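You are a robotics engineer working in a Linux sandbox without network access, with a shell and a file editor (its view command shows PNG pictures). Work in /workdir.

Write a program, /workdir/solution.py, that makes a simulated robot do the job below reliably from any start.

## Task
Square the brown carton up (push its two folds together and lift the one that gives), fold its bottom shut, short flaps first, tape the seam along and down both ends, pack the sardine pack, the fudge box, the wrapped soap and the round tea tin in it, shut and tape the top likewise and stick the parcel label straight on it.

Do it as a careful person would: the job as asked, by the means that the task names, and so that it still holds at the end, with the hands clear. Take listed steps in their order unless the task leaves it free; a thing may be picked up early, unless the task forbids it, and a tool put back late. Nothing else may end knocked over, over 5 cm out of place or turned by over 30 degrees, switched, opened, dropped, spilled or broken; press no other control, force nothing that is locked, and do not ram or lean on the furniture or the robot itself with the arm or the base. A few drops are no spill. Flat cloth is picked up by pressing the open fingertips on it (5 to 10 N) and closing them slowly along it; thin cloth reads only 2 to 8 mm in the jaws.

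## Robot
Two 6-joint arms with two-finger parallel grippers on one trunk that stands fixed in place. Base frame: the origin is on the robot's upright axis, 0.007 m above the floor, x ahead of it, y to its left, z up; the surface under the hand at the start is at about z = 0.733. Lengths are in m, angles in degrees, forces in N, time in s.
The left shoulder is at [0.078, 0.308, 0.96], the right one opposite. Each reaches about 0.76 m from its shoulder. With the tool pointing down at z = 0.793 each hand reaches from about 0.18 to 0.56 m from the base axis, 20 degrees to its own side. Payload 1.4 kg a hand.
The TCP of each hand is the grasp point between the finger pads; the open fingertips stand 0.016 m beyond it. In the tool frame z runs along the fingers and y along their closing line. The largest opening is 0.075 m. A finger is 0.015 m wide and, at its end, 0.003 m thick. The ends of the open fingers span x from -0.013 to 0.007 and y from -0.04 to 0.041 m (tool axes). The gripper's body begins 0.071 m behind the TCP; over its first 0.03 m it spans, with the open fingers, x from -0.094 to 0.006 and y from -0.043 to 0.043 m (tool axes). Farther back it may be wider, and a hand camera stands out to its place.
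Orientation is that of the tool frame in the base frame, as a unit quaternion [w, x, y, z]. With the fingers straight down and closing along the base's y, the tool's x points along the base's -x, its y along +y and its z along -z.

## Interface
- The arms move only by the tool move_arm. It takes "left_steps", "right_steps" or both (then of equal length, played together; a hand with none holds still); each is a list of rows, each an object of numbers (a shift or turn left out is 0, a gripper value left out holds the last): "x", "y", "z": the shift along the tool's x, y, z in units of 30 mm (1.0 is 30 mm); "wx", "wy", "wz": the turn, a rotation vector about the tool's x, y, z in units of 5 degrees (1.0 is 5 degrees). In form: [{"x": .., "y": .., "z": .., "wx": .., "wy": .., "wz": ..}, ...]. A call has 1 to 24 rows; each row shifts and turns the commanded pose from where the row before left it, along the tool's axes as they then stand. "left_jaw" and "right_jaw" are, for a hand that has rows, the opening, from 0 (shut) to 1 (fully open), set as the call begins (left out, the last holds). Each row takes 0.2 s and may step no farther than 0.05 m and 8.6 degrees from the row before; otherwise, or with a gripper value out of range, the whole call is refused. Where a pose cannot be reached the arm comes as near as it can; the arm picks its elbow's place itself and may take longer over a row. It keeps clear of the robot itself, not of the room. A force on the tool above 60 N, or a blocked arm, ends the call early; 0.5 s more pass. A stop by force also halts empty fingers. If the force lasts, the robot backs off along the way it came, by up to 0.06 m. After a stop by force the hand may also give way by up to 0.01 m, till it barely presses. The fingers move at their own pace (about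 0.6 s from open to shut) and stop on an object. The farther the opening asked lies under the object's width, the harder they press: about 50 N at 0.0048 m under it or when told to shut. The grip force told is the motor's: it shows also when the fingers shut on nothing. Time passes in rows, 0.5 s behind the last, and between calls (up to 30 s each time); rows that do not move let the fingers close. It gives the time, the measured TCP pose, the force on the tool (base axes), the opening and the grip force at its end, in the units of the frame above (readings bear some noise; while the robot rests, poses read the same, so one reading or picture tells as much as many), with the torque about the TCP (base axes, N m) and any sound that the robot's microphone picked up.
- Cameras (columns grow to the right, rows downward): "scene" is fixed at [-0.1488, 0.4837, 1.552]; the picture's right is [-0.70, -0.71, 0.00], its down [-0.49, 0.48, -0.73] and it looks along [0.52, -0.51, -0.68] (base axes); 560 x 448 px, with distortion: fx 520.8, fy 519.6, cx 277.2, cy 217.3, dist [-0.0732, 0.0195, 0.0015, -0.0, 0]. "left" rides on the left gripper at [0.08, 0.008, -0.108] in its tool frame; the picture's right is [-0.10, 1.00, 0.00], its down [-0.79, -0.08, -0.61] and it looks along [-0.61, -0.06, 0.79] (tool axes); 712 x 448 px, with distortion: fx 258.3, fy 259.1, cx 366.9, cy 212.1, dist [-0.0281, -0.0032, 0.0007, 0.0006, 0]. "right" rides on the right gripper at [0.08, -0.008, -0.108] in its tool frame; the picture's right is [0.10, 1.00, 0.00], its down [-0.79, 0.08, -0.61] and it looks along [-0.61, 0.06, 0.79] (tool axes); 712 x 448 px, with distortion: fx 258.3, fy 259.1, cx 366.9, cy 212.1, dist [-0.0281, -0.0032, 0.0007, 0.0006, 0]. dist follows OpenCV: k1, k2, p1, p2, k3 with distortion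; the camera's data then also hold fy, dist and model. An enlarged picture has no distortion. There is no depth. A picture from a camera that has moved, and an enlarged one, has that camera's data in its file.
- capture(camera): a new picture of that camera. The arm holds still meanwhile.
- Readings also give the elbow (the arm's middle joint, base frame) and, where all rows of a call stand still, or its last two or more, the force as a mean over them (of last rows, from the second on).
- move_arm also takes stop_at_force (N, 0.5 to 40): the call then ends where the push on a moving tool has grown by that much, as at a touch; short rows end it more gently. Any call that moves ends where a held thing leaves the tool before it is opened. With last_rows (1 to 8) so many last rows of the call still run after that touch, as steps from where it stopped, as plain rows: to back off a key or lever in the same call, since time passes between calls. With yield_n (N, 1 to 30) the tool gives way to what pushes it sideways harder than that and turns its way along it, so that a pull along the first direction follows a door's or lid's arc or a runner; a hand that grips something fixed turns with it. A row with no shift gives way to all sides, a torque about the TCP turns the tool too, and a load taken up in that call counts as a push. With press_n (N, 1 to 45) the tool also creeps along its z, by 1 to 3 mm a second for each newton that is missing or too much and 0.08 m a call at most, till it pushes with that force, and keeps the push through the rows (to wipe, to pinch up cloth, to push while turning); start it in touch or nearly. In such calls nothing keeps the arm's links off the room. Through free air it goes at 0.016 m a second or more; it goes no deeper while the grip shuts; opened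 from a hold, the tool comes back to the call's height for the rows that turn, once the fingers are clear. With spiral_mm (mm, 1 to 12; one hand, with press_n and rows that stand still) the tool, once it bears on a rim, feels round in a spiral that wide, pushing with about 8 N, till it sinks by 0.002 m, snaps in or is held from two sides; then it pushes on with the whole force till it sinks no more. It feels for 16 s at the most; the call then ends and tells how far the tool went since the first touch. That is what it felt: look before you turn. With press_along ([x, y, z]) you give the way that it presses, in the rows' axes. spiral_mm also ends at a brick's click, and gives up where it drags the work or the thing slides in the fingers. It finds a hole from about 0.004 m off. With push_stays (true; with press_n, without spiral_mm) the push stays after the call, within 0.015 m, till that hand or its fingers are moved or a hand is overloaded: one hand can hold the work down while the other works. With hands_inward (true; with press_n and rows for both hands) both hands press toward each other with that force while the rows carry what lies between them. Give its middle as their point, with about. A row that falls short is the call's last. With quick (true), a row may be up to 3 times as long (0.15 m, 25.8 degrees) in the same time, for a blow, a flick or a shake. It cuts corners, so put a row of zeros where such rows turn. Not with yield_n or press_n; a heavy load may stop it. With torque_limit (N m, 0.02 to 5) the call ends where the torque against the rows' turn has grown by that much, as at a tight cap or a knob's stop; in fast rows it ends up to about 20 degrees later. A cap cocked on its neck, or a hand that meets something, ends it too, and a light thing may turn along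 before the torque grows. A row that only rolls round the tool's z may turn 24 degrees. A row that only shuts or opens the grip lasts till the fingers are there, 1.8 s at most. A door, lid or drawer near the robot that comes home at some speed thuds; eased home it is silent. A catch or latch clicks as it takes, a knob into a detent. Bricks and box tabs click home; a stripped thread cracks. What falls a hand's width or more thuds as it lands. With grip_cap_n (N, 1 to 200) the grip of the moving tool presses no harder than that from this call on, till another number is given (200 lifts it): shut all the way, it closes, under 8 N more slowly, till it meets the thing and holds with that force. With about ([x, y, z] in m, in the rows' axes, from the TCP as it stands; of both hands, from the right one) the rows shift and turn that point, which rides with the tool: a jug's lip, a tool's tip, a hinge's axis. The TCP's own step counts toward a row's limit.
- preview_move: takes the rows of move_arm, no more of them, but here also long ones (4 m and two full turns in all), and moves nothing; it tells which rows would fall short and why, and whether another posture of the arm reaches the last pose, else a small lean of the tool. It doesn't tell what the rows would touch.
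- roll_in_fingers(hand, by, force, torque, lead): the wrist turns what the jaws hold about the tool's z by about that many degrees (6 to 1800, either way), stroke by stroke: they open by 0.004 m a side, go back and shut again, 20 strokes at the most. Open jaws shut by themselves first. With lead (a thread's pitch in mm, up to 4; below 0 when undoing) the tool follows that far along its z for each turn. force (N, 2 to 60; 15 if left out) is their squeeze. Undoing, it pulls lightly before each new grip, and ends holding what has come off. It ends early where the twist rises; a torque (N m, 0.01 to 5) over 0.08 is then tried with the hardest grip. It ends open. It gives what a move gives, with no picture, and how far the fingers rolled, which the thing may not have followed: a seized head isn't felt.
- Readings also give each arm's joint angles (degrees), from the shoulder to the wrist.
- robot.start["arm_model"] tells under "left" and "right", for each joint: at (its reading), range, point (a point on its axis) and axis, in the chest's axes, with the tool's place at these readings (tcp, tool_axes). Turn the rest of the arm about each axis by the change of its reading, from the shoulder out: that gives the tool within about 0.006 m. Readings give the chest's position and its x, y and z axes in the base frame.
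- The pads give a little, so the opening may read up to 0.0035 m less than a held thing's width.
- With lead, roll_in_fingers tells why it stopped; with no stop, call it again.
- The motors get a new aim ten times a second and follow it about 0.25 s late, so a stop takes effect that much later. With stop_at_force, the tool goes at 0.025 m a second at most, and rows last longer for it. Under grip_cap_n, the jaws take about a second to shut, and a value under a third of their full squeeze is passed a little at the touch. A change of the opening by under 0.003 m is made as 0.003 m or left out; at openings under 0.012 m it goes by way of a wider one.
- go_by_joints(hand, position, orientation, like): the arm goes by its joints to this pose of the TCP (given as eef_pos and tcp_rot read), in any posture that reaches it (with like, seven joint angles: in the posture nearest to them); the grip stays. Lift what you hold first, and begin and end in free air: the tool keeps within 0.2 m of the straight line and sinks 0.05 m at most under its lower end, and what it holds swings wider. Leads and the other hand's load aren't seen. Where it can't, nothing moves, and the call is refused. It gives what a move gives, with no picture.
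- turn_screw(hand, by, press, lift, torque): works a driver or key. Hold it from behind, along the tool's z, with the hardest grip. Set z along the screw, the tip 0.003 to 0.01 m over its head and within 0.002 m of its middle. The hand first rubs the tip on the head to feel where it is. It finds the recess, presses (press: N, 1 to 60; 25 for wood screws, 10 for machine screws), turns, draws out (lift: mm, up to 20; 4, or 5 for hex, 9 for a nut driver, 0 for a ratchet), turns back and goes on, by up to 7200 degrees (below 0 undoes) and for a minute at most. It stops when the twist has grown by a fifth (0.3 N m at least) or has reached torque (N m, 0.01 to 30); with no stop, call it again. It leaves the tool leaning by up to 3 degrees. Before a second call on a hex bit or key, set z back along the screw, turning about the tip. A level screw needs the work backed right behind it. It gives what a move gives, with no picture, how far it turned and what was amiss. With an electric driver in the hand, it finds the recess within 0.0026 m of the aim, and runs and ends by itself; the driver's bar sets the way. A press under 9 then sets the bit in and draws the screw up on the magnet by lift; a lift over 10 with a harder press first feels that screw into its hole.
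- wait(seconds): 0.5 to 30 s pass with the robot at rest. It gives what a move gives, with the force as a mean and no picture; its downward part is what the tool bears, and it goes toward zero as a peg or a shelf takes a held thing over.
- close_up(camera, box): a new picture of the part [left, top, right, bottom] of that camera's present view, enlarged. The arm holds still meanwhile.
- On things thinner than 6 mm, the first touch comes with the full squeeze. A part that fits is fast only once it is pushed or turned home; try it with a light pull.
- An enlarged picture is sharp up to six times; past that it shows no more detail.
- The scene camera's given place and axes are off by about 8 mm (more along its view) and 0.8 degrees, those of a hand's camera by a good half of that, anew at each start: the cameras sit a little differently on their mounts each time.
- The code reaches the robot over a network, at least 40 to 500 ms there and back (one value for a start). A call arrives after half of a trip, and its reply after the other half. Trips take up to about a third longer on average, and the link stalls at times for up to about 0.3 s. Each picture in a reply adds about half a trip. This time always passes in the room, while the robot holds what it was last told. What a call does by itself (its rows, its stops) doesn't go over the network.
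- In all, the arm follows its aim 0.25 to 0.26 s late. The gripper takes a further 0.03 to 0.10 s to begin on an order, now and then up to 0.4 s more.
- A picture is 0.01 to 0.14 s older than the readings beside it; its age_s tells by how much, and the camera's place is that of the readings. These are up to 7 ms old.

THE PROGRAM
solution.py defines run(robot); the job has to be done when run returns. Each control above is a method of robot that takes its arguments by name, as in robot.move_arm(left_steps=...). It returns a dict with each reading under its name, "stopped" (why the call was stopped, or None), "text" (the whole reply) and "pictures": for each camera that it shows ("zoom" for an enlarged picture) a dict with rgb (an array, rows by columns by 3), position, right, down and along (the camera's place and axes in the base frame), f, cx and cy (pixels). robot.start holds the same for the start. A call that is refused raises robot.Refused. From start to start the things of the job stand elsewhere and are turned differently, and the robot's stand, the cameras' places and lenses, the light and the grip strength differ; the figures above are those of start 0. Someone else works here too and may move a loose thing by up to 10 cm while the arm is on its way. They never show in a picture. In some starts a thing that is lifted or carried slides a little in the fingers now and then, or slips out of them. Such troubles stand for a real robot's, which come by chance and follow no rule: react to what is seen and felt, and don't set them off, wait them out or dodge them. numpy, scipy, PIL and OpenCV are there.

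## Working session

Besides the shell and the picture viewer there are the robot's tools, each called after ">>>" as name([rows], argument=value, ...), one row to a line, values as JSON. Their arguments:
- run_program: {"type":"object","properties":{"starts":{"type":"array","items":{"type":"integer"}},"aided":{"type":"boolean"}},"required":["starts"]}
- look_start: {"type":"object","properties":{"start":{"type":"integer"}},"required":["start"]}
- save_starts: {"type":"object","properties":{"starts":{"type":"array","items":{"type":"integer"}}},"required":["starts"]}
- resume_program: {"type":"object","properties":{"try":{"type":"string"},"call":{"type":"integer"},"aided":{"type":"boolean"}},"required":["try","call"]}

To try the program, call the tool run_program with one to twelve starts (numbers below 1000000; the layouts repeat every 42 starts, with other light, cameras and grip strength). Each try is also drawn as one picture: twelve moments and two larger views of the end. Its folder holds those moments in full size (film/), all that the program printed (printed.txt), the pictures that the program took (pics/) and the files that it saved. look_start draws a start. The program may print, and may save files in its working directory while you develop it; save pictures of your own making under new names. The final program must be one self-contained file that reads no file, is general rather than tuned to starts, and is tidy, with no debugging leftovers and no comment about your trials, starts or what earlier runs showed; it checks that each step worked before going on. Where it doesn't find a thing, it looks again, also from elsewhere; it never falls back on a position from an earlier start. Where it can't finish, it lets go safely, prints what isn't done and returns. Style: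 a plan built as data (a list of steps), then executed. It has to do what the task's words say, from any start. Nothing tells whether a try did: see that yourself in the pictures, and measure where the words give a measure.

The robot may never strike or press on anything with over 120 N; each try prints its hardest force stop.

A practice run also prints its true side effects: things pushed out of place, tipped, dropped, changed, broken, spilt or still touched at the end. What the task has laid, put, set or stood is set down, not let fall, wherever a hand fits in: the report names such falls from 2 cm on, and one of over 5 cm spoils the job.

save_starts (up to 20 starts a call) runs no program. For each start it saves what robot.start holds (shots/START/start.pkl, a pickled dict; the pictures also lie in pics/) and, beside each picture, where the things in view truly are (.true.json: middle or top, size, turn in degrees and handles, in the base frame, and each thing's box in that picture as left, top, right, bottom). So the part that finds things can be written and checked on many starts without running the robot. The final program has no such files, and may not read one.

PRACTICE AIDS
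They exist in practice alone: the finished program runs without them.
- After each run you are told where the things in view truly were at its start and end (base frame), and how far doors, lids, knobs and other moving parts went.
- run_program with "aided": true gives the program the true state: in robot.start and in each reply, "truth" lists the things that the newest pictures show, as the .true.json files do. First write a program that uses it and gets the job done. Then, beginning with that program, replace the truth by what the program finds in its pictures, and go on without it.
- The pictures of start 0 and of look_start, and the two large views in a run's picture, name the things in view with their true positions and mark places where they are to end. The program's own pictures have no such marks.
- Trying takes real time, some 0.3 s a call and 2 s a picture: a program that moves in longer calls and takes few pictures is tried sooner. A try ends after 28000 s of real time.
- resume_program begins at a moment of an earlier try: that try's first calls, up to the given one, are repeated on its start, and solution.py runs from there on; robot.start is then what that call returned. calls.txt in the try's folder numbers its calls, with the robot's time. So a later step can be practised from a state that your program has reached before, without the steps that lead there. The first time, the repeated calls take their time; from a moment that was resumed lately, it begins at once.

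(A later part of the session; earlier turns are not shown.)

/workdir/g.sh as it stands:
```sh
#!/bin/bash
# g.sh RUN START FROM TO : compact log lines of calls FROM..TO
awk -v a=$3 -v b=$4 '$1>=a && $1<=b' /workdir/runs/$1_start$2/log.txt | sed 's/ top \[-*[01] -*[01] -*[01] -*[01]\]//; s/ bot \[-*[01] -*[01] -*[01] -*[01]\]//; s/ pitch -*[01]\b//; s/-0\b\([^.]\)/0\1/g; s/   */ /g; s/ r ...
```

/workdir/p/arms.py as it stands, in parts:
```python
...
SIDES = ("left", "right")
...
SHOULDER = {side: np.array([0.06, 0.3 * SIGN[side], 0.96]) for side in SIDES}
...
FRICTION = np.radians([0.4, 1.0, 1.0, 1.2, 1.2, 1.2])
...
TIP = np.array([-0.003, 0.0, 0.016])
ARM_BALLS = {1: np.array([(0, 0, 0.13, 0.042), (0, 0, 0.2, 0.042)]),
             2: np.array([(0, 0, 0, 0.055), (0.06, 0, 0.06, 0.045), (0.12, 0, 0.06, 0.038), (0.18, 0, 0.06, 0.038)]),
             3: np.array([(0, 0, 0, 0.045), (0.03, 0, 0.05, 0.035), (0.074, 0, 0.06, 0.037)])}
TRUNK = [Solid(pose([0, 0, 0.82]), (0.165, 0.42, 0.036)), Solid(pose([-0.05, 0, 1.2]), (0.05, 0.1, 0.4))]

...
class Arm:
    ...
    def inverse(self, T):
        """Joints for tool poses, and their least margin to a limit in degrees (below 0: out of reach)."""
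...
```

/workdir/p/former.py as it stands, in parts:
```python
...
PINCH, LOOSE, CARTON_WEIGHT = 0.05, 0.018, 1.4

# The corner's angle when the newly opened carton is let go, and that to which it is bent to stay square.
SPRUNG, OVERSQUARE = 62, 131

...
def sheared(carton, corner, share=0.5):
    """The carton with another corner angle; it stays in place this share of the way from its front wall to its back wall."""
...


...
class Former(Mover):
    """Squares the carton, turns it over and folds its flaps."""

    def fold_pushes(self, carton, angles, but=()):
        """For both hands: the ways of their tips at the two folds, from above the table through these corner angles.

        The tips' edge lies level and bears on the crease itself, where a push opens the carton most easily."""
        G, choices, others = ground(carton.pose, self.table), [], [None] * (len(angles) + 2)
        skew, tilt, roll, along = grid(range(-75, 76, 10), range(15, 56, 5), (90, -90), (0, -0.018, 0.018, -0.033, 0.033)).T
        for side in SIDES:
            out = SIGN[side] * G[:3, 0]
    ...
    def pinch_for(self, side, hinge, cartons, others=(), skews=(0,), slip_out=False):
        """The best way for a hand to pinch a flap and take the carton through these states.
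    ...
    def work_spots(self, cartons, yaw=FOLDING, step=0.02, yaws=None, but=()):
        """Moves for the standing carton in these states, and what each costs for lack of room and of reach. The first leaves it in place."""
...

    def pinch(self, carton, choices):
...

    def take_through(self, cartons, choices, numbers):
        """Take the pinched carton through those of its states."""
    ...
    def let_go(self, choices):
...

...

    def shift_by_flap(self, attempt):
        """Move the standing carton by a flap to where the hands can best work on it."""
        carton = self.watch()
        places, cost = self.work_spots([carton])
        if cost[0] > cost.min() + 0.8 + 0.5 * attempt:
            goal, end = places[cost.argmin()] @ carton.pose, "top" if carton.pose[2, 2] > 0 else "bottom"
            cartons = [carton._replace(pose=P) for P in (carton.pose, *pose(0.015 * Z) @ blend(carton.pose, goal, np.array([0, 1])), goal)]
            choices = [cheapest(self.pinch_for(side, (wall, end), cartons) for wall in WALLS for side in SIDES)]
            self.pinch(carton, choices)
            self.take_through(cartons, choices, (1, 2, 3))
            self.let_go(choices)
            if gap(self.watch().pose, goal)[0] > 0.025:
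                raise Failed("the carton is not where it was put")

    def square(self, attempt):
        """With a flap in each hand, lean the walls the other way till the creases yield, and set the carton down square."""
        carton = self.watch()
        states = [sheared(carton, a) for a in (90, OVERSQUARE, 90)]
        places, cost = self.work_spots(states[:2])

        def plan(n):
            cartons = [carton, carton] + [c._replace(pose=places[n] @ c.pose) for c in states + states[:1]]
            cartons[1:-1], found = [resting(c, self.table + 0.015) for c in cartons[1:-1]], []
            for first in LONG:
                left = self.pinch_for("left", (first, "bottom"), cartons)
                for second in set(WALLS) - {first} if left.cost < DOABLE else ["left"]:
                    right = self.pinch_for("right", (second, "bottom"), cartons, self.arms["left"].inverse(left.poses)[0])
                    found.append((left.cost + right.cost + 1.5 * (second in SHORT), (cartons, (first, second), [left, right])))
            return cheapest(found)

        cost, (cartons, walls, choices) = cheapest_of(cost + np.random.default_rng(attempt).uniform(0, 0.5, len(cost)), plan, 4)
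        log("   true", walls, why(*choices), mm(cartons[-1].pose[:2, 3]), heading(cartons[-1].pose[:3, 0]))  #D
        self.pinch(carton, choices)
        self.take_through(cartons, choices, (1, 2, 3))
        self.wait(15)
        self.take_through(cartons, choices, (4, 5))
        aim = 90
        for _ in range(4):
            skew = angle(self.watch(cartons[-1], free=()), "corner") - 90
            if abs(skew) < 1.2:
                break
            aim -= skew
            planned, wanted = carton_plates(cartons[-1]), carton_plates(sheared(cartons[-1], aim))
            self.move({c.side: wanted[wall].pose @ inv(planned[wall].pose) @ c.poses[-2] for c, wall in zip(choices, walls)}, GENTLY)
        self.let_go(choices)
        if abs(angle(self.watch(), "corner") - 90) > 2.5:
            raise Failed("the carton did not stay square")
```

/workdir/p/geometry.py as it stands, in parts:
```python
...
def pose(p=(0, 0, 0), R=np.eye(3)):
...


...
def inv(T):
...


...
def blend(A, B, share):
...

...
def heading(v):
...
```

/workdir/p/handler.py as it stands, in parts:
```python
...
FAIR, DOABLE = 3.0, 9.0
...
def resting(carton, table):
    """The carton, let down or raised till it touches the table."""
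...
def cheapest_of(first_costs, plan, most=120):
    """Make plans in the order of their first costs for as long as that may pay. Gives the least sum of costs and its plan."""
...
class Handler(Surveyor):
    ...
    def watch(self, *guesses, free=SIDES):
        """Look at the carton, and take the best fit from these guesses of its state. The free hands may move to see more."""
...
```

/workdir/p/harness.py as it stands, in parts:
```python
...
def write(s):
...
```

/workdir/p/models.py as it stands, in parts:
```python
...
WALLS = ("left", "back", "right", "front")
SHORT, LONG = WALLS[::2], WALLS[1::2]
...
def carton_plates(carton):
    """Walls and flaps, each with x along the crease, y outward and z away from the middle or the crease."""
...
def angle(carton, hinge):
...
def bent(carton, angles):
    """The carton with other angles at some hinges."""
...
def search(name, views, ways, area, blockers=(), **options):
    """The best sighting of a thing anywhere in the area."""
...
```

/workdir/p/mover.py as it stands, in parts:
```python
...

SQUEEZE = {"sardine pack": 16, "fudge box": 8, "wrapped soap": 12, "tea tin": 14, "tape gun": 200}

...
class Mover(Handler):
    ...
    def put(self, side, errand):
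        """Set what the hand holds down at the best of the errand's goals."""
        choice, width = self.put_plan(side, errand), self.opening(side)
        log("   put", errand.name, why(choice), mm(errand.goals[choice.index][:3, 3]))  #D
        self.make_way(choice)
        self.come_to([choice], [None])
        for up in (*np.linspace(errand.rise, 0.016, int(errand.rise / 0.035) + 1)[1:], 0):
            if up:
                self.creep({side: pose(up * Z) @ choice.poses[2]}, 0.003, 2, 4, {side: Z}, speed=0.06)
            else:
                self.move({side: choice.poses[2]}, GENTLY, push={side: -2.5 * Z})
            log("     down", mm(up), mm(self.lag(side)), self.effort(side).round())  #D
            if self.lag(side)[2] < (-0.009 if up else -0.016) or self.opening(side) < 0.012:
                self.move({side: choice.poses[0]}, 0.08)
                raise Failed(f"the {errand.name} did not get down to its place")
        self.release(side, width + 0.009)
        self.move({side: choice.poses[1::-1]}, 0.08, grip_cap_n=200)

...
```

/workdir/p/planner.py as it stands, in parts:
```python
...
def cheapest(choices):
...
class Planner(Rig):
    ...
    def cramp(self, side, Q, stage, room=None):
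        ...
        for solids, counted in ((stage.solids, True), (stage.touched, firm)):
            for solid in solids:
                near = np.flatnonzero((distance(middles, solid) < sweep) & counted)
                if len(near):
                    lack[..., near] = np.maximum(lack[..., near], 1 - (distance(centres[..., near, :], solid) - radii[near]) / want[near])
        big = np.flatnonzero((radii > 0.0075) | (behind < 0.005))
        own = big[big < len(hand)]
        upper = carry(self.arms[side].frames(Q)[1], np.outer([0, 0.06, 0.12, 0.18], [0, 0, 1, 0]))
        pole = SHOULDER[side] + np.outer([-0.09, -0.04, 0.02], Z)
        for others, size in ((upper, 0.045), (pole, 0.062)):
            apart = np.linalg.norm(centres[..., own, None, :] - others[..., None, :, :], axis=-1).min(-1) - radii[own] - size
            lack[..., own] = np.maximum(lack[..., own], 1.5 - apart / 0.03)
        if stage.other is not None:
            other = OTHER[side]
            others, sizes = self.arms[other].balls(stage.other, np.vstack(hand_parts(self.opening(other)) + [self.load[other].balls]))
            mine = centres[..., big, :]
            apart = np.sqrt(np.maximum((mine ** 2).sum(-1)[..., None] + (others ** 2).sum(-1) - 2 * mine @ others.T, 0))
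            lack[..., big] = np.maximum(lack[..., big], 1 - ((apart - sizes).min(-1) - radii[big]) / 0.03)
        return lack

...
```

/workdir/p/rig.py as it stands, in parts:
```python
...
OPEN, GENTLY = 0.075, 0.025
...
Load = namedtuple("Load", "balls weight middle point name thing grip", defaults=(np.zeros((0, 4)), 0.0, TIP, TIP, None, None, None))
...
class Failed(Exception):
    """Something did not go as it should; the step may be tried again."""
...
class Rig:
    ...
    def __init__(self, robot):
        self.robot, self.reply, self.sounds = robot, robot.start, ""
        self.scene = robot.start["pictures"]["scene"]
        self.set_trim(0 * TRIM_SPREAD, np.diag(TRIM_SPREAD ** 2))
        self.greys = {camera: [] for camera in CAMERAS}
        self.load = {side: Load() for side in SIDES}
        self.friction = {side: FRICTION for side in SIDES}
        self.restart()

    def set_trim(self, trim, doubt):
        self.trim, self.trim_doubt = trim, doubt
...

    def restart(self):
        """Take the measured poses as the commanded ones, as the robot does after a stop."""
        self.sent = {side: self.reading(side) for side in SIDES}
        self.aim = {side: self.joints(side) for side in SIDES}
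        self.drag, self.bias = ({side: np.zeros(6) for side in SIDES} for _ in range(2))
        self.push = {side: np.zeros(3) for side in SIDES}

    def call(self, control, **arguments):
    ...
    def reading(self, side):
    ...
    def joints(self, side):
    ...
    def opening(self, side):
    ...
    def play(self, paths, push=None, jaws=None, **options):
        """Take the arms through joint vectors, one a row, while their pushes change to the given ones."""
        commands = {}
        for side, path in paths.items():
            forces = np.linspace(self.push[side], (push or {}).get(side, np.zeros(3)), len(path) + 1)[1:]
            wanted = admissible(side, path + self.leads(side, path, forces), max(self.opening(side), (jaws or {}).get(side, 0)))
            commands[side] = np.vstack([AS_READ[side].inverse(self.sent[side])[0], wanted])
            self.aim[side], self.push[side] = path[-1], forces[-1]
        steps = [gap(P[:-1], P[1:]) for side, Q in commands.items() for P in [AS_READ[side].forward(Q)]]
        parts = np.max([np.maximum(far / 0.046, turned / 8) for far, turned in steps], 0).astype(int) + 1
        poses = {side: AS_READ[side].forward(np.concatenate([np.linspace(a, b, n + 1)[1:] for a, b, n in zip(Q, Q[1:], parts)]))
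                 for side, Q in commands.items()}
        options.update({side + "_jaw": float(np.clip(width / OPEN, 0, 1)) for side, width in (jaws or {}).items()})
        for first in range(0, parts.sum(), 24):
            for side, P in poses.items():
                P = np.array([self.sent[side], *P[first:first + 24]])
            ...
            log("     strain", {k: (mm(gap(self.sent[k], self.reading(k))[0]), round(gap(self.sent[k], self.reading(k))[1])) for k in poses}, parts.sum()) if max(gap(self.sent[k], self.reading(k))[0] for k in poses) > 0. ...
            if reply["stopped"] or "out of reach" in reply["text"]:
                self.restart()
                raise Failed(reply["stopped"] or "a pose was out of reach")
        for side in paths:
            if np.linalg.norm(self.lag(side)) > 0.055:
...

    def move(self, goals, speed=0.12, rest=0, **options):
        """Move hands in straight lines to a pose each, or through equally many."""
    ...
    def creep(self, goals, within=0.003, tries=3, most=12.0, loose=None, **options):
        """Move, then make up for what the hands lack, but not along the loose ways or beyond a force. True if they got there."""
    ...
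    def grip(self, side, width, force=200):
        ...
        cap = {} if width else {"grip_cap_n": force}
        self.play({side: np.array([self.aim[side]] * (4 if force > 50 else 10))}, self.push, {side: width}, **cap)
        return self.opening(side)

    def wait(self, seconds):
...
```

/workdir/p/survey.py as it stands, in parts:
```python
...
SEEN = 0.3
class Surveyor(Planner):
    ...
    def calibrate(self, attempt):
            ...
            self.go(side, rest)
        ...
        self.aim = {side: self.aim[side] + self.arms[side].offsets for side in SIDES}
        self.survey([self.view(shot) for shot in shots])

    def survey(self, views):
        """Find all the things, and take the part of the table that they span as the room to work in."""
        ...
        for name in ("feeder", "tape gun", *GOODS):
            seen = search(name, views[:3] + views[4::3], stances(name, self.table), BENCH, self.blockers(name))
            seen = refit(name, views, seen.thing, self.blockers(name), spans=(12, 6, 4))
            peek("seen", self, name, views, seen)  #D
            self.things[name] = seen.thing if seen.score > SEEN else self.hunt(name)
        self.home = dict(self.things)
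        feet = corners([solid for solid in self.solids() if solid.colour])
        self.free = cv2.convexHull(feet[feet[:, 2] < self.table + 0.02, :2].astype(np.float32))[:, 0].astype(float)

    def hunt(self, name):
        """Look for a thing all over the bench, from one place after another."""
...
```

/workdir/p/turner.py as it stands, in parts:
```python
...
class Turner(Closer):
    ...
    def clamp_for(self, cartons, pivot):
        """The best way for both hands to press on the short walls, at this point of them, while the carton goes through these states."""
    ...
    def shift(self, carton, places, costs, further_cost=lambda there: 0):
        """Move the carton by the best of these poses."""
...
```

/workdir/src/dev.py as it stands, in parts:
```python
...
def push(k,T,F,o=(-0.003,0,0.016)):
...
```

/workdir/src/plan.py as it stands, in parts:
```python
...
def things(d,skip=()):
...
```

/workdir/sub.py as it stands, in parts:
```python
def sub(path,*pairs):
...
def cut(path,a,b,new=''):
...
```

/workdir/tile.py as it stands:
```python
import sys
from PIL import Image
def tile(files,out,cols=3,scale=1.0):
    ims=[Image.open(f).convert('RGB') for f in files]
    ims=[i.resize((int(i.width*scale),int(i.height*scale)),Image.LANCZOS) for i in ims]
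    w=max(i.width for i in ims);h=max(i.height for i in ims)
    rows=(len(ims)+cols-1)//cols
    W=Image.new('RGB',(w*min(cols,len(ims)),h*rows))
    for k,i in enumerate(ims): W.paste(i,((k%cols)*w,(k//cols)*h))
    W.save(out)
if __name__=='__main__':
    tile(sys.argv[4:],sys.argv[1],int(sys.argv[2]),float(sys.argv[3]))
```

```bash
cd /workdir && cat p/turner.py; grep -h "meet" runs/084_start*/log.txt | cut -c1-420; grep -n "TAPE_WAY" -A4 p/taper.py | head -12; cat solution.py | head -40
```

```text
from closer import *

# ---------------------------------------------------------------- moving the carton between both hands

CLAMP = 11

# Held at this point of its short walls, the carton swings open end up and hangs aslant. It needs this height to swing.
PIVOT, SWING = np.array([0, 0.022, 0.039]), 0.172


class Turner(Closer):
    """Moves the carton, once its folded flaps have stiffened it, clamped between the shut fingertips."""

    def clamp_for(self, cartons, pivot):
        """The best way for both hands to press on the short walls, at this point of them, while the carton goes through these states."""
        solids, choices, others = self.solids("carton"), [], ()
        for side in SIDES:
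            normals = [SIGN[side] * seam_frame(carton)[:3, 0] for carton in cartons]
            facing = normals[0] @ ANY_TURN
            stages = []
            for carton, normal in zip(cartons, normals):
                turns = rot(Z, heading(normal) - heading(normals[0])) @ ANY_TURN
                poses = tip_at(apply(carton.pose, pivot) + (LENGTH + CARD) / 2 * normal, turns) @ pose(np.tanh(8 * facing) * [0.008, 0.003, 0])
                stages.append(Stage(poses, 0, solids, shape("carton", carton)))
            before, after = (Stage(pose(0.045 * normals[n]) @ stages[n].poses, 0, solids + stages[n].touched) for n in (0, -1))
            stages = [before, *stages, after]
            stages[:len(others)] = [stage._replace(other=q) for stage, q in zip(stages, others)]
            choices.append(self.choose(side, stages, 3 * (facing[:, 2] + 0.75) ** 2))
            others = self.arms[side].inverse(choices[-1].poses)[0]
        return choices

    def clamp_through(self, cartons, choices):
        """Clamp the carton, take it through its states, and let it go."""
        self.come_to(choices)
        self.check_still(cartons[0], 0.008)
        self.creep({c.side: blend(c.poses[0], c.poses[1], np.array([0.75])) for c in choices}, 0.003, 2, 4, speed=0.06)
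        self.move({c.side: c.poses[1] for c in choices}, GENTLY)
        for n, carton in enumerate(cartons):
            along, aloft = seam_frame(carton)[:3, 0], 0 < n < len(cartons) - 1
            self.load = {side: Load(weight=aloft * (CARTON_WEIGHT + 0.5 * len(self.packed)) / 2) for side in SIDES}
            self.creep({c.side: c.poses[n + 1] for c in choices}, 0.006, 1 + (n > 0), 4, speed=0.05, rest=3,
                       push={side: -SIGN[side] * CLAMP * along for side in SIDES})
            self.things["carton"] = carton
            self.shoot("scene")  #D
            peek("truth", (mm(carton.pose[:3, 3] - self.table * Z), [(mm(self.lag(s)), self.effort(s).round()) for s in SIDES]))  #D
            if np.linalg.norm(self.point("left") - self.point("right")) < LENGTH - 0.025:
                raise Failed("the carton slipped from between the hands")
        self.ease(*SIDES)
        self.move({c.side: c.poses[-1] for c in choices}, 0.06)
        self.step_back()

    def shift(self, carton, places, costs, further_cost=lambda there: 0):
        """Move the carton by the best of these poses."""
        def plan(n):
            goal = places[n] @ carton.pose
            cartons = [carton._replace(pose=P) for P in (carton.pose, *pose(0.012 * Z) @ blend(carton.pose, goal, np.array([0, 1])), goal)]
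            choices = self.clamp_for(cartons, np.sign(goal[2, 2]) * 0.03 * Z)
            return max(FAIR, *(c.cost for c in choices)) - FAIR + further_cost(cartons[-1]), (cartons, choices)

        cartons, choices = cheapest_of(costs, plan, 25)[1]
        log("   shift", why(*choices), mm(cartons[-1].pose[:2, 3]), heading(cartons[-1].pose[:3, 0]))  #D
        self.clamp_through(cartons, choices)
        far, turned = gap(self.watch().pose, cartons[-1].pose)
        if far > 0.02 or turned > 4.5:
            raise Failed("the carton is not where it was put")

    def set_handy(self, attempt, yaw):
        """Move the carton to where the hands can best work on it, with its length at this heading, unless it stands about so."""
        carton = self.watch()
        places, cost = self.work_spots([carton], yaw, 0.0125)
        log("   handy", cost[0], cost.min())  #D
        if cost[0] > cost.min() + 0.6 + 0.5 * attempt:
            self.shift(carton, places, cost)

    def turn_over(self, attempt):
        """Lift the carton by its open end, so that it swings round, and set it down on its taped bottom."""
        carton = self.watch()
        if carton.pose[2, 2] > 0.9:
            return
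        upright = resting(carton._replace(pose=ground(carton.pose, 0)), self.table)
        places, cost = self.work_spots([upright])

        def plan(n):
            goal, way = places[n // 2] @ upright.pose, (1, -1)[n % 2]
            pivot, edge = PIVOT * [1, way, 1], np.array([0, -way * (WIDTH + CARD) / 2, -(HEIGHT + CARD) / 2])
            landing = goal @ pose(edge, rot(X, way * np.array([38, 26, 13, 0]))) @ pose(-edge)
            swings = pose([*apply(carton.pose, pivot)[:2], self.table + SWING], upright.pose[:3, :3] @ rot(X, way * np.array([32, -10, 80, 120]))) @ pose(-pivot)
            cartons = [carton._replace(pose=P) for P in (carton.pose, swings[0], pose(0.02 * Z) @ landing[0], *landing)]
            choices = self.clamp_for(cartons, pivot)
            room = self.crowding(np.r_[swings, landing], shape("carton", carton._replace(pose=pose())), self.solids("carton"), 0.025, 1).max()
            return room + sum(c.cost for c in choices), (cartons, choices)

        cost, (cartons, choices) = cheapest_of(np.repeat(cost, 2) + np.random.default_rng(attempt).uniform(0, 0.3, 2 * len(cost)), plan, 10)
        log("   turn", cost, why(*choices), mm(cartons[-1].pose[:2, 3]), heading(cartons[-1].pose[:3, 0]))  #D
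        self.clamp_through(cartons, choices)
        if self.find_carton().pose[2, 2] < 0.9:
            raise Failed("the carton did not land on its bottom")
77   call move_arm None (right hand out of reach, approached as far as the arm can: row 5 (row 5: the arm would meet the other arm; short by 0.033 m and 7.0 degrees))
19   call move_arm None (left hand out of reach, approached as far as the arm can: row 5 (row 5: the arm would meet the other arm; short by 0.006 m and 2.0 degrees))
35   call move_arm None (left hand out of reach, approached as far as the arm can: row 5 (row 5: the arm would meet the other arm; short by 0.007 m and 3.0 degrees))
55   call move_arm None (left hand out of reach, approached as far as the arm can: row 4 (row 4: the arm would meet the other arm; short by 0.014 m and 5.0 degrees))
726   call move_arm None (left hand out of reach, approached as far as the arm can: row 4 (row 4: the arm would meet the other arm; short by 0.015 m and 2.0 degrees))
8:TAPE_WAY = np.array([(-END - 0.05, -0.03, 12, 0, 0), (-END - 0.004, -0.068, 12, 0, 0), (-END, -0.068, 12, 6.2, 0), (-END, -0.009, 12, 6.2, 0),
9-                     (-END, -0.007, 12, 1, 0), (-END + 0.002, 0.015, 14, 0.5, 0), (-END + 0.028, ROLLER + 0.002, 16, 0.5, 0),
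10-                     (-END + 0.028, ROLLER, 16, 0.7, -6), (0.01, ROLLER, 16, 0.7, -6), (END - 0.045, ROLLER, -25, 0.7, -6),
11-                     (END - 0.025, ROLLER, -30, 0, -6), (END - 0.025, ROLLER, -30, 0, -1), (END + 0.002, 0.012, -40, 0, 0),
12-                     (END + 0.002, -0.016, -45, 0, 0), (END, -0.016, -45, -6, 0), (END, -0.068, -45, -6, 0), (END + 0.004, -0.068, -45, 0, 0),
--
77:        guns = gun_poses(S, TAPE_WAY)
78-        held = balls_round(shape("tape gun", Thing(pose())), grip)
79-        way = self.choose("right", [Stage(gun @ grip, 0.022, solids, held=held) for gun in guns], stay=0)
80-        bulk = [solid._replace(half=np.add(solid.half, 0.012 * bool(solid.colour))) for solid in shape("tape gun", Thing(pose()))]
81-        passing = [(moved(gun, bulk), q) for gun, q in zip(guns, self.arms["right"].inverse(way.poses)[0])]
--
import os; os.environ['OPENBLAS_NUM_THREADS']='1'
import sys; sys.path.insert(0,'/workdir/p')
from job import *
import harness,pickle,re
def rows_of(P): return [dict(zip(("x","y","z","wx","wy","wz"),r)) for r in (offset(P[:-1],P[1:])/np.repeat([0.03,math.radians(5)],3)).tolist()]
def run(robot):
    j,i=harness.begin(Job,robot); rng=np.random.default_rng(1)
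    def raw(side,Q):
        P=np.array([j.sent[side],*AS_READ[side].forward(np.array(Q))]); r=j.call('move_arm',**{side+'_steps':rows_of(P)}); j.sent[side]=P[-1]; return r
    def sync(tag):
        for s in SIDES:
            q=AS_READ[s].inverse(j.sent[s])[0]; e=[]; v=np.radians([1.2,1.5,-1.5,2,2,2])
            for k in (1,-1): raw(s,[q+k*v*a for a in (1,2,3,3,2,1,0,0)]); e.append(j.joints(s)-q)
            log(tag,s,np.degrees((e[0]+e[1])/2).round(1),'play',np.degrees((e[0]-e[1])/2).round(1))
    try:
        j.overview(0); sync('start')
        # deliberate offset, then go_by_joints to the believed command
        keep=j.sent['left']; raw('left',[AS_READ['left'].inverse(keep)[0]+np.radians([2,0,0,3,-3,3])]); j.sent['left']=keep
        r=j.call('go_by_joints',hand='left',position=keep[:3,3].tolist(),orientation=np.roll(Rotation.from_matrix(keep[:3,:3]).as_quat(),1).tolist(),like=j.reply['left_joint angles']); log(r['time']); sync('gbj')
        for s in SIDES: j.go(s,pose([0.35,0.15*SIGN[s],1.0],rot(Y,150)))
        P=np.array([pose([0,-0.03*k,0])@j.sent['left'] for k in range(12)]); r=j.call('move_arm',left_steps=rows_of(P)); j.sent['left']=j.reading('left')
        j.aim['left']=j.joints('left'); j.move({'left':pose([0,0.2,0])@j.hand('left')}); sync('after out of reach, left only reset')
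        data=[]; hand=np.vstack(hand_parts(0.075))
        def sample(side,n):
            P=pose(rng.uniform([.25,-.35,.9],[.6,.1,1.2],(n,3)),ANY_TURN[rng.integers(len(ANY_TURN),size=n)]); Q,m=AS_READ[side].inverse(P); return Q[(m>8)&(np.abs(Q[:,4])<1.3)]
        def apart(side,Q,qo):
            c,r=AS_READ[side].balls(Q,hand); o,ro=AS_READ[OTHER[side]].balls(qo,hand); return (np.linalg.norm(c[:,:,None]-o,axis=-1)-r[:,None]-ro).min((1,2))
        for side in SIDES:
            o=OTHER[side]; j.go(o,pose([0.3,0.35*SIGN[o],1.05],rot(Y,150))); j.go(side,pose([0.3,0.5*SIGN[side],1.05],rot(Y,150)))
            for k in range(14):
                Q=sample(o,60); Q=Q[j.cramp(o,Q,Stage(None,OPEN,[],other=j.joints(side)),0.05).max(-1)==0]
                try: j.go(o,AS_READ[o].forward(Q[0]))
                except Failed as e: log(e); continue
                Q=sample(side,900); d=apart(side,Q,j.joints(o)); Q=Q[(d>-0.005)&(d<0.07)&(j.cramp(side,Q,Stage(None,OPEN,[]),0.02).max(-1)==0)]
                for q in Q[:22]:
                    try: t=robot.preview_move(**{side+'_steps':rows_of(np.array([j.sent[side],AS_READ[side].forward(q)]))})['text']
                    except robot.Refused as e: t='REFUSED '+str(e)
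                    data.append((side,q,j.joints(o),AS_READ[o].inverse(j.sent[o])[0],AS_READ[side].inverse(j.sent[side])[0],t))
        pickle.dump(data,open('prev.pkl','wb'))
    except Exception: log('CRASH',harness.traceback.format_exc()[-900:])
```

```bash
cd /workdir && cat > /tmp/e1.py <<'E'
from sub import *
sub('p/rig.py',
('''        self.friction = {side: FRICTION for side in SIDES}
        self.restart()
''','''        self.friction = {side: FRICTION for side in SIDES}
        self.sent, self.aim, self.drag, self.bias, self.push = {}, {}, {}, {}, {}
        self.restart(*SIDES)
'''),
('''    def restart(self):
        """Take the measured poses as the commanded ones, as the robot does after a stop."""
        self.sent = {side: self.reading(side) for side in SIDES}
        self.aim = {side: self.joints(side) for side in SIDES}
        self.drag, self.bias = ({side: np.zeros(6) for side in SIDES} for _ in range(2))
        self.push = {side: np.zeros(3) for side in SIDES}
''','''    def restart(self, *sides):
        """Take the measured poses as the commanded ones, as the robot does after a stop."""
        for side in sides:
            self.sent[side], self.aim[side] = self.reading(side), self.joints(side)
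            self.drag[side], self.bias[side], self.push[side] = np.zeros(6), np.zeros(6), np.zeros(3)

    def regain(self, side):
        """Command a hand to where it is, since its command isn't known after a row that fell short."""
        here = self.reply
        self.restart(side)
        self.call("go_by_joints", hand=side, position=here[side + "_eef_pos"], orientation=here[side + "_tcp_rot"], like=here[side + "_joint angles"])
'''),
('''            if reply["stopped"] or "out of reach" in reply["text"]:
                self.restart()
                raise Failed(reply["stopped"] or "a pose was out of reach")
''','''            if reply["stopped"]:
                self.restart(*SIDES)
                raise Failed(reply["stopped"])
            if "out of reach" in reply["text"]:
                self.restart(*paths)
                for side in paths:
                    self.regain(side)
                raise Failed("a pose was out of reach")
'''),
('''        self.play({side: np.array([self.aim[side]] * (4 if force > 50 else 10))}, self.push, {side: width}, **cap)
        return self.opening(side)
''','''        for _ in range(1 if force > 50 else 8):
            before = self.opening(side)
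            self.play({side: np.array([self.aim[side]] * (4 if force > 50 else 10))}, self.push, {side: width}, **cap)
            if abs(self.opening(side) - before) < 0.001:
                break
        return self.opening(side)
'''))
sub('p/arms.py',('ARM_BALLS = {1: np.array([(0, 0, 0.13, 0.042),','ARM_BALLS = {1: np.array([(0, 0, 0.065, 0.042), (0, 0, 0.13, 0.042),'),
('TRUNK = [Solid','POLE = np.outer([-0.09, -0.04, 0.02], Z)\nTRUNK = [Solid'))
sub('p/planner.py',
('''        pole = SHOULDER[side] + np.outer([-0.09, -0.04, 0.02], Z)
        for others, size in ((upper, 0.045), (pole, 0.062)):''','''        for others, size in ((upper, 0.045), (SHOULDER[side] + POLE, 0.062)):'''),
('''            mine = centres[..., big, :]
            apart = np.sqrt(np.maximum((mine ** 2).sum(-1)[..., None] + (others ** 2).sum(-1) - 2 * mine @ others.T, 0))
            lack[..., big] = np.maximum(lack[..., big], 1 - ((apart - sizes).min(-1) - radii[big]) / 0.03)
''','''            mine, others = centres[..., big, :], np.vstack([others, SHOULDER[other] + POLE])
            radii, sizes = (r + 0.008 * (r > 0.033) for r in (radii[big], np.r_[sizes, [0.056] * len(POLE)]))
            apart = np.sqrt(np.maximum((mine ** 2).sum(-1)[..., None] + (others ** 2).sum(-1) - 2 * mine @ others.T, 0))
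            lack[..., big] = np.maximum(lack[..., big], 1 - ((apart - sizes).min(-1) - radii) / (0.03 + min(room or 0, 0.03)))
'''))
sub('p/survey.py',
('self.survey([self.view(shot) for shot in shots])','self.survey([self.view(shot) for shot in shots[:3] + shots[3::2]])'),
('''            seen = search(name, views[:3] + views[4::3], stances''','''            seen = search(name, views[:3] + views[4:-1], stances'''),
('''            self.things[name] = seen.thing if seen.score > SEEN else self.hunt(name)
''','''            self.things[name] = seen.thing if seen.score > SEEN else self.hunt(name)
            for view in views:
                view.shares.clear()
'''))
sub('p/mover.py',
('SQUEEZE = {"sardine pack": 16, "fudge box": 8, "wrapped soap": 12, "tea tin": 14,','SQUEEZE = {"sardine pack": 13, "fudge box": 6, "wrapped soap": 11, "tea tin": 13,'),
('''        self.move({side: choice.poses[1::-1]}, 0.08, grip_cap_n=200)''','''        self.creep({side: choice.poses[1::-1]}, 0.012, 3, 6, speed=0.08, grip_cap_n=200)'''))
sub('p/turner.py',
('''0 < n < len(cartons) - 1
            self.load = {side: Load(weight=aloft * (CARTON_WEIGHT + 0.5 * len(self.packed)) / 2) for side in SIDES}''','''0 < n < len(cartons) - 1 and not self.packed
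            self.load = {side: Load(weight=aloft * CARTON_WEIGHT / 2) for side in SIDES}'''),
('''    def shift(self, carton, places, costs, further_cost=lambda there: 0):
        """Move the carton by the best of these poses."""
        def plan(n):
            goal = places[n] @ carton.pose
            cartons = [carton._replace(pose=P) for P in (carton.pose, *pose(0.012 * Z) @ blend(carton.pose, goal, np.array([0, 1])), goal)]
            choices = self.clamp_for(cartons, np.sign(goal[2, 2]) * 0.03 * Z)
''','''    def shift(self, carton, places, costs, further_cost=lambda there: 0):
        """Move the carton by the best of these poses: packed, it is slid; standing on its flaps, it is lifted."""
        def plan(n):
            goal = places[n] @ carton.pose
            way = blend(carton.pose, goal, np.array([0.5])) if self.packed else pose(0.012 * Z) @ blend(carton.pose, goal, np.array([0, 1]))
            cartons = [carton._replace(pose=P) for P in (carton.pose, *way, goal)]
            choices = self.clamp_for(cartons, -0.005 * Z if self.packed else np.sign(goal[2, 2]) * 0.012 * Z)
'''))
sub('p/former.py',
('''# The corner's angle when the newly opened carton is let go, and that to which it is bent to stay square.
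SPRUNG, OVERSQUARE = 62, 131''','''# The corner's angle when the newly opened carton is let go, and about how far it springs back from where it has been bent.
SPRUNG, SPRING = 62, 41.5'''),
('''    """Squares the carton, turns it over and folds its flaps."""
''','''    """Opens the flat carton, stands it up and squares it."""

    spring = SPRING
'''))
cut('p/former.py','    def shift_by_flap(self, attempt):','    def square(self, attempt):','''    def shear_to(self, corner, carton, holds):
        """Work the hands, which hold walls of the carton in this state, till it shows that corner. Gives the corner that it shows."""
        aim, planned = angle(carton, "corner"), carton_plates(carton)
        for left in range(4)[::-1]:
            seen = angle(self.watch(carton, free=()), "corner")
            if abs(seen - corner) < 1 or not left:
                return seen
            aim += np.clip(corner - seen, -6, 6)
            wanted = carton_plates(sheared(carton, aim))
            self.move({side: wanted[wall].pose @ inv(planned[wall].pose) @ hand for side, wall, hand in holds}, GENTLY)

''')
s=open('p/former.py').read()
s=s[:s.index('    def square(self, attempt):')]+'''    def square(self, attempt):
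        """With a flap in each hand, lean the walls the other way till the creases yield, and set the carton down square."""
        carton = self.watch()
        way = np.sign(90 - angle(carton, "corner"))
        states = [sheared(carton, a) for a in (90, 90 + way * self.spring, 90)]
        places, cost = self.work_spots(states[:2])
        if abs(angle(carton, "corner") - 90) < 2 and cost[0] < cost.min() + 1.5:
            return

        def plan(n):
            cartons = [carton, carton] + [c._replace(pose=places[n] @ c.pose) for c in states + states[:1]]
            cartons[1:-1], found = [resting(c, self.table + 0.015) for c in cartons[1:-1]], []
            for first in LONG:
                left = self.pinch_for("left", (first, "bottom"), cartons)
                for second in sorted(set(WALLS) - {first}) if left.cost < DOABLE else ["left"]:
                    right = self.pinch_for("right", (second, "bottom"), cartons, self.arms["left"].inverse(left.poses)[0])
                    found.append((left.cost + right.cost + 1.5 * (second in SHORT), (cartons, (first, second), [left, right])))
            return cheapest(found)

        cost, (cartons, walls, choices) = cheapest_of(cost + np.random.default_rng(attempt).uniform(0, 0.5, len(cost)), plan, 4)
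        log("   true", walls, why(*choices), mm(cartons[-1].pose[:2, 3]), heading(cartons[-1].pose[:3, 0]))  #D
        self.pinch(carton, choices)
        self.take_through(cartons, choices, (1, 2, 3))
        reached = self.shear_to(90 + way * self.spring, cartons[3], [(c.side, wall, c.poses[4]) for c, wall in zip(choices, walls)])
        self.wait(15)
        self.take_through(cartons, choices, (4, 5))
        self.shear_to(90, cartons[5], [(c.side, wall, c.poses[6]) for c, wall in zip(choices, walls)])
        self.let_go(choices)
        corner = angle(self.watch(), "corner")
        self.spring = np.clip(abs(reached - corner), SPRING - 6, SPRING + 3)
        if abs(corner - 90) > 2.5:
            raise Failed("the carton did not stay square")
'''
open('p/former.py','w').write(s)
E
python3 /tmp/e1.py 2>&1 || PYTHONPATH=. python3 /tmp/e1.py; grep -n "OVERSQUARE\|restart(" p/*.py; sed -n 13,15p p/taper.py; ./g.sh 084 7 148 305 | cut -c1-260
```

```text
p/rig.py:47:        self.restart(*SIDES)
p/rig.py:53:    def restart(self, *sides):
p/rig.py:62:        self.restart(side)
p/rig.py:149:                self.restart(*SIDES)
p/rig.py:152:                self.restart(*paths)
                     (END + 0.06, -0.02, -45, 0, 0)])

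# The way's stretches: from which row to which, and how often the tape is heard to pay out on them if it sticks all along.
148 see 0.83/0.83 476 [439 -255 90] yaw 100 roll 90 c 1 top [0 -1 8 2] bot [0 -2 2 -1] ERR [0 -2 1] -0.2 [-1 0 -1 8 2 0 -2 2 -1]
148 opening cost 1.55
148 STEP 2 lay_handy | sim 258 wall 895 cpu 100
154 see 0.83/0.83 470 [439 -255 91] yaw 100 roll 90 c 1 top [0 -1 8 1] bot [0 -2 2 -1] ERR [0 -2 2] -0.2 [-1 0 -1 8 1 0 -2 2 -1]
154 folds ((l 0.3) (r 1.5))
162 see 0.80/0.80 169 [442 -254 90] yaw 100 roll 90 c 1 top [0 -1 6 1] bot [-2 0 0 -2] ERR [3 -2 1] 0 [-1 0 -1 6 1 -2 0 0 -2]
164 table felt (([1 -3 2] [0 0 -3]) ([1 2 0] [0 0 -4]))
170 (2 3 413 (([126 -2 2] [1 -4 -3]) ([-293 0 14] [0 2 0]))) TRUE [439 -250 90] yaw 100 roll 90 c 2
171 lag [14 -55 -9] [0 0 0]
171 FAILED open_up the right hand was held up (open_up:235 raise_walls:167 move:161 play:148)
174 at failure TRUE [439 -271 89] yaw 103 roll 90 c 2
184 see 0.82/0.82 439 [439 -272 91] yaw 103 roll 90 c 1 top [0 -1 8 0] bot [0 -1 1 -2] ERR [0 0 2] 0.3 [-1 0 -1 8 0 0 -1 1 -2]
187 pick soap ((l 0.6))
191 seen soap 0.84/0.84 127 [469 27 12] 134 ERR [2 0 -2] -0.8 [-0.03]
196 gripped soap 51 50 11.9
197 lifted 51 11.4
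200 held soap 0.763 70 [1 0 -3] [0 0 0] (ERR [4 0 -1])
200 put soap ((l 0.6)) [500 75 750]
205 down 16 [3 -1 6] [0 0 1]
206 down 0 [1 -1 4] [0 0 -2]
211 seen soap 0.82/0.82 126 [501 74 11] 90 ERR [3 0 -3] 0.4 [-0.04]
216 see 0.84/0.84 392 [439 -275 91] yaw 103 roll 90 c 1 top [0 0 7 -7] ERR [0 -4 2] -0.2 [-1 0 0 7 -7 0 -1 1 -1]
216 opening cost 1.94
216 STEP 2 lay_handy | sim 371 wall 1004 cpu 113
222 see 0.84/0.84 394 [439 -275 92] yaw 103 roll 90 c 1 top [1 0 7 -8] bot [0 -1 2 -1] ERR [0 -4 3] -0.2 [-1 1 0 7 -8 0 -1 2 -1]
222 folds ((l 0.1) (r 1.9))
229 see 0.79/0.79 179 [440 -273 91] yaw 103 roll 90 c 0 top [0 0 5 2] bot [0 0 0 -3] ERR [1 -2 2] 0 [-2 0 0 5 2 0 0 0 -3]
231 table felt (([0 -3 2] [0 0 -3]) ([3 -2 0] [1 0 -4]))
237 (2 3 412 (([121 -4 5] [0 -3 -1]) ([-297 -1 8] [-1 2 1]))) TRUE [439 -271 90] yaw 103 roll 90 c 2
239 strain left:(178 32) right:(154 39) 4
240 strain left:(139 26) right:(144 36) 3
244 (7 5 320 (([124 -3 2] [0 -2 -2]) ([-170 11 147] [0 1 0]))) TRUE [436 -269 95] yaw 101 roll 90 pitch -3 c 73
246 (9 1.5 265 (([124 -3 3] [0 -1 -1]) ([-111 0 140] [-1 0 1]))) TRUE [443 -258 107] yaw 104 roll 91 pitch -8 c 92
248 (10 1.97 289 (([124 -3 3] [0 -1 -1]) ([-138 2 139] [-2 0 1]))) TRUE [440 -255 110] yaw 103 roll 91 pitch -10 c 75
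253 see 0.57/0.57 233 [437 -251 91] yaw 98 roll 91 pitch -2 c 78 top [-3 0 94 -6] bot [-2 6 3 2] ERR [8 -29 -6] 0.3 [10 -4 0 94 -7 -2 4 3 1]
253 stand 2.64 ((l 1.9)) [440 -160] 118
260 see 0.81/0.81 178 [428 -224 93] yaw 97 roll 91 pitch -3 c 68 top [-3 -3 93 -6] bot [-2 0 -1 3] ERR [0 -2 -2] -0.1 [0 -4 -3 93 -7 -2 -1 -1 3]
260 FAILED open_up the carton was moved (open_up:253 pinch:206 check_still:152)
263 at failure TRUE [428 -221 96] yaw 98 roll 91 pitch -3 c 68 top [2 0 0 1]
274 see 0.83/0.83 457 [427 -228 92] yaw 97 roll 90 c 29 top [1 1 3 -2] bot [0 3 1 1] ERR [1 -3 3] -0.1 [1 0 1 3 -2 0 2 1 1]
277 STEP 2 lay_handy | sim 481 wall 1135 cpu 135
283 see 0.82/0.82 463 [428 -229 90] yaw 97 roll 90 c 30 top [1 1 3 4] bot [0 3 2 1] ERR [1 -3 1] 0 [1 0 1 3 4 0 1 2 1]
283 folds ((l 0.2) (r 1.2))
290 see 0.80/0.80 194 [427 -226 90] yaw 97 roll 90 c 28 top [1 0 4 4] bot [0 -1 2 2] ERR [0 -1 1] -0.1 [-1 0 0 4 4 0 -2 2 2]
292 table felt (([2 -5 3] [0 -1 -4]) ([5 -2 1] [1 0 -4]))
297 (2 3 385 (([119 0 3] [-1 0 1]) ([-264 5 84] [1 1 0]))) TRUE [427 -230 89] yaw 98 roll 90 c 26
300 FAILED open_up the carton did not open (open_up:235 raise_walls:174)
303 at failure TRUE [427 -233 89] yaw 98 roll 90 c 26
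303 LEFT ()
```

```bash
cd /workdir && ls runs/084_start7/o25* runs/084_start7/o26* runs/084_start7/o162* runs/084_start7/o229*; python3 tile.py v/a.png 1 0.8 runs/084_start7/o229*carton.jpg runs/084_start7/o253*carton.jpg runs/084_start7/o260*carton.jpg; ./g.sh 084 6 76 150 | cut -c1-230
```

```text
runs/084_start7/o162_043_carton.jpg
runs/084_start7/o229_050_carton.jpg
runs/084_start7/o253_051_carton.jpg
runs/084_start7/o260_052_carton.jpg
76 see 0.83/0.83 451 [411 -276 89] yaw 74 roll 90 c 3 top [-1 0 0 2] bot [-2 0 3 1] ERR [-2 1 1] 0.5 [1 -1 0 0 2 -2 0 3 1]
76 opening cost 0.939
76 STEP 2 lay_handy | sim 132 wall 790 cpu 90
79 seen sardine 0.58/0.58 121 [347 216 15] 48 ERR [-5 -26 3] 3.1 [-0.06]
82 see 0.83/0.83 452 [411 -276 88] yaw 74 roll 90 c 3 top [0 0 0 2] bot [-2 0 4 2] ERR [-2 0 1] 0.5 [1 0 0 0 2 -2 0 4 2]
82 folds ((l 1.1) (r 0.6))
89 see 0.83/0.83 293 [410 -276 90] yaw 74 roll 90 c 1 top [0 0 6 0] bot [-2 0 5 -1] ERR [-3 0 2] 0.6 [-1 0 0 6 0 -2 0 5 -1]
91 table felt (([0 -4 4] [0 0 -3]) ([3 -1 3] [0 0 -3]))
96 (2 3 411 (([122 18 0] [-1 -2 -1]) ([-294 1 8] [1 2 1]))) TRUE [413 -274 88] yaw 73 roll 90 c 2
98 strain left:(130 23) right:(124 33) 4
99 strain left:(107 18) right:(107 27) 3
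103 (7 5 345 (([126 17 0] [0 -1 -2]) ([-182 1 162] [3 3 -5]))) TRUE [409 -274 88] yaw 74 roll 90 c 71
105 (9 1.5 276 (([125 17 0] [0 1 0]) ([-95 -11 169] [1 0 -8]))) TRUE [409 -275 89] yaw 74 roll 90 c 101
107 (10 1.97 292 (([125 17 0] [0 0 -1]) ([-139 1 141] [0 1 0]))) TRUE [409 -274 89] yaw 74 roll 91 c 87
109 HEARD (thud)
112 see 0.79/0.79 308 [388 -108 87] yaw 65 roll 90 c 40 top [-1 -1 4 3] bot [-2 -1 3 3] ERR [-1 0 0] 0.4 [1 -1 -1 4 3 -1 -2 2 3]
112 FAILED open_up the carton sank back (open_up:239)
115 at failure TRUE [389 -108 87] yaw 64 roll 90 c 39
125 see 0.80/0.80 456 [388 -107 89] yaw 65 roll 90 c 39 top [0 -1 4 3] ERR [-1 0 2] 0.5 [0 -1 -1 4 2 0 -1 0 0]
128 seen sardine 0.86/0.86 81 [348 239 15] 47 ERR [-4 -3 3] 2 [-0.05]
128 seen fudge 0.88/0.88 156 [262 36 19] 51 ERR [-2 1 3] 0.3 [-0.02]
128 STEP 2 lay_handy | sim 228 wall 911 cpu 121
134 see 0.80/0.80 463 [388 -107 89] yaw 65 roll 91 c 39 top [-1 -2 4 3] ERR [-1 0 2] 0.5 [0 -1 -2 4 2 0 -1 0 0]
134 folds ((left 7.26 margin 24 lack [1.3 1.2 1.1 1.1 1.1 1.1 1.1 1.1 0] q [-19 48 3 13 -38 -38]) (r 0.3))
140 see 0.85/0.85 298 [387 -108 89] yaw 65 roll 90 c 40 top [0 1 4 2] ERR [-2 0 1] 0.5 [0 0 1 4 1 0 0 -1 -1]
142 table felt (([-3 -6 -31] [3 -8 -12]) ([-16 17 2] [1 2 -2]))
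148 (2 3 392 (([138 -19 36] [2 -14 -13]) ([-254 -17 106] [1 1 -1]))) TRUE [389 -108 87] yaw 64 roll 90 c 40
```

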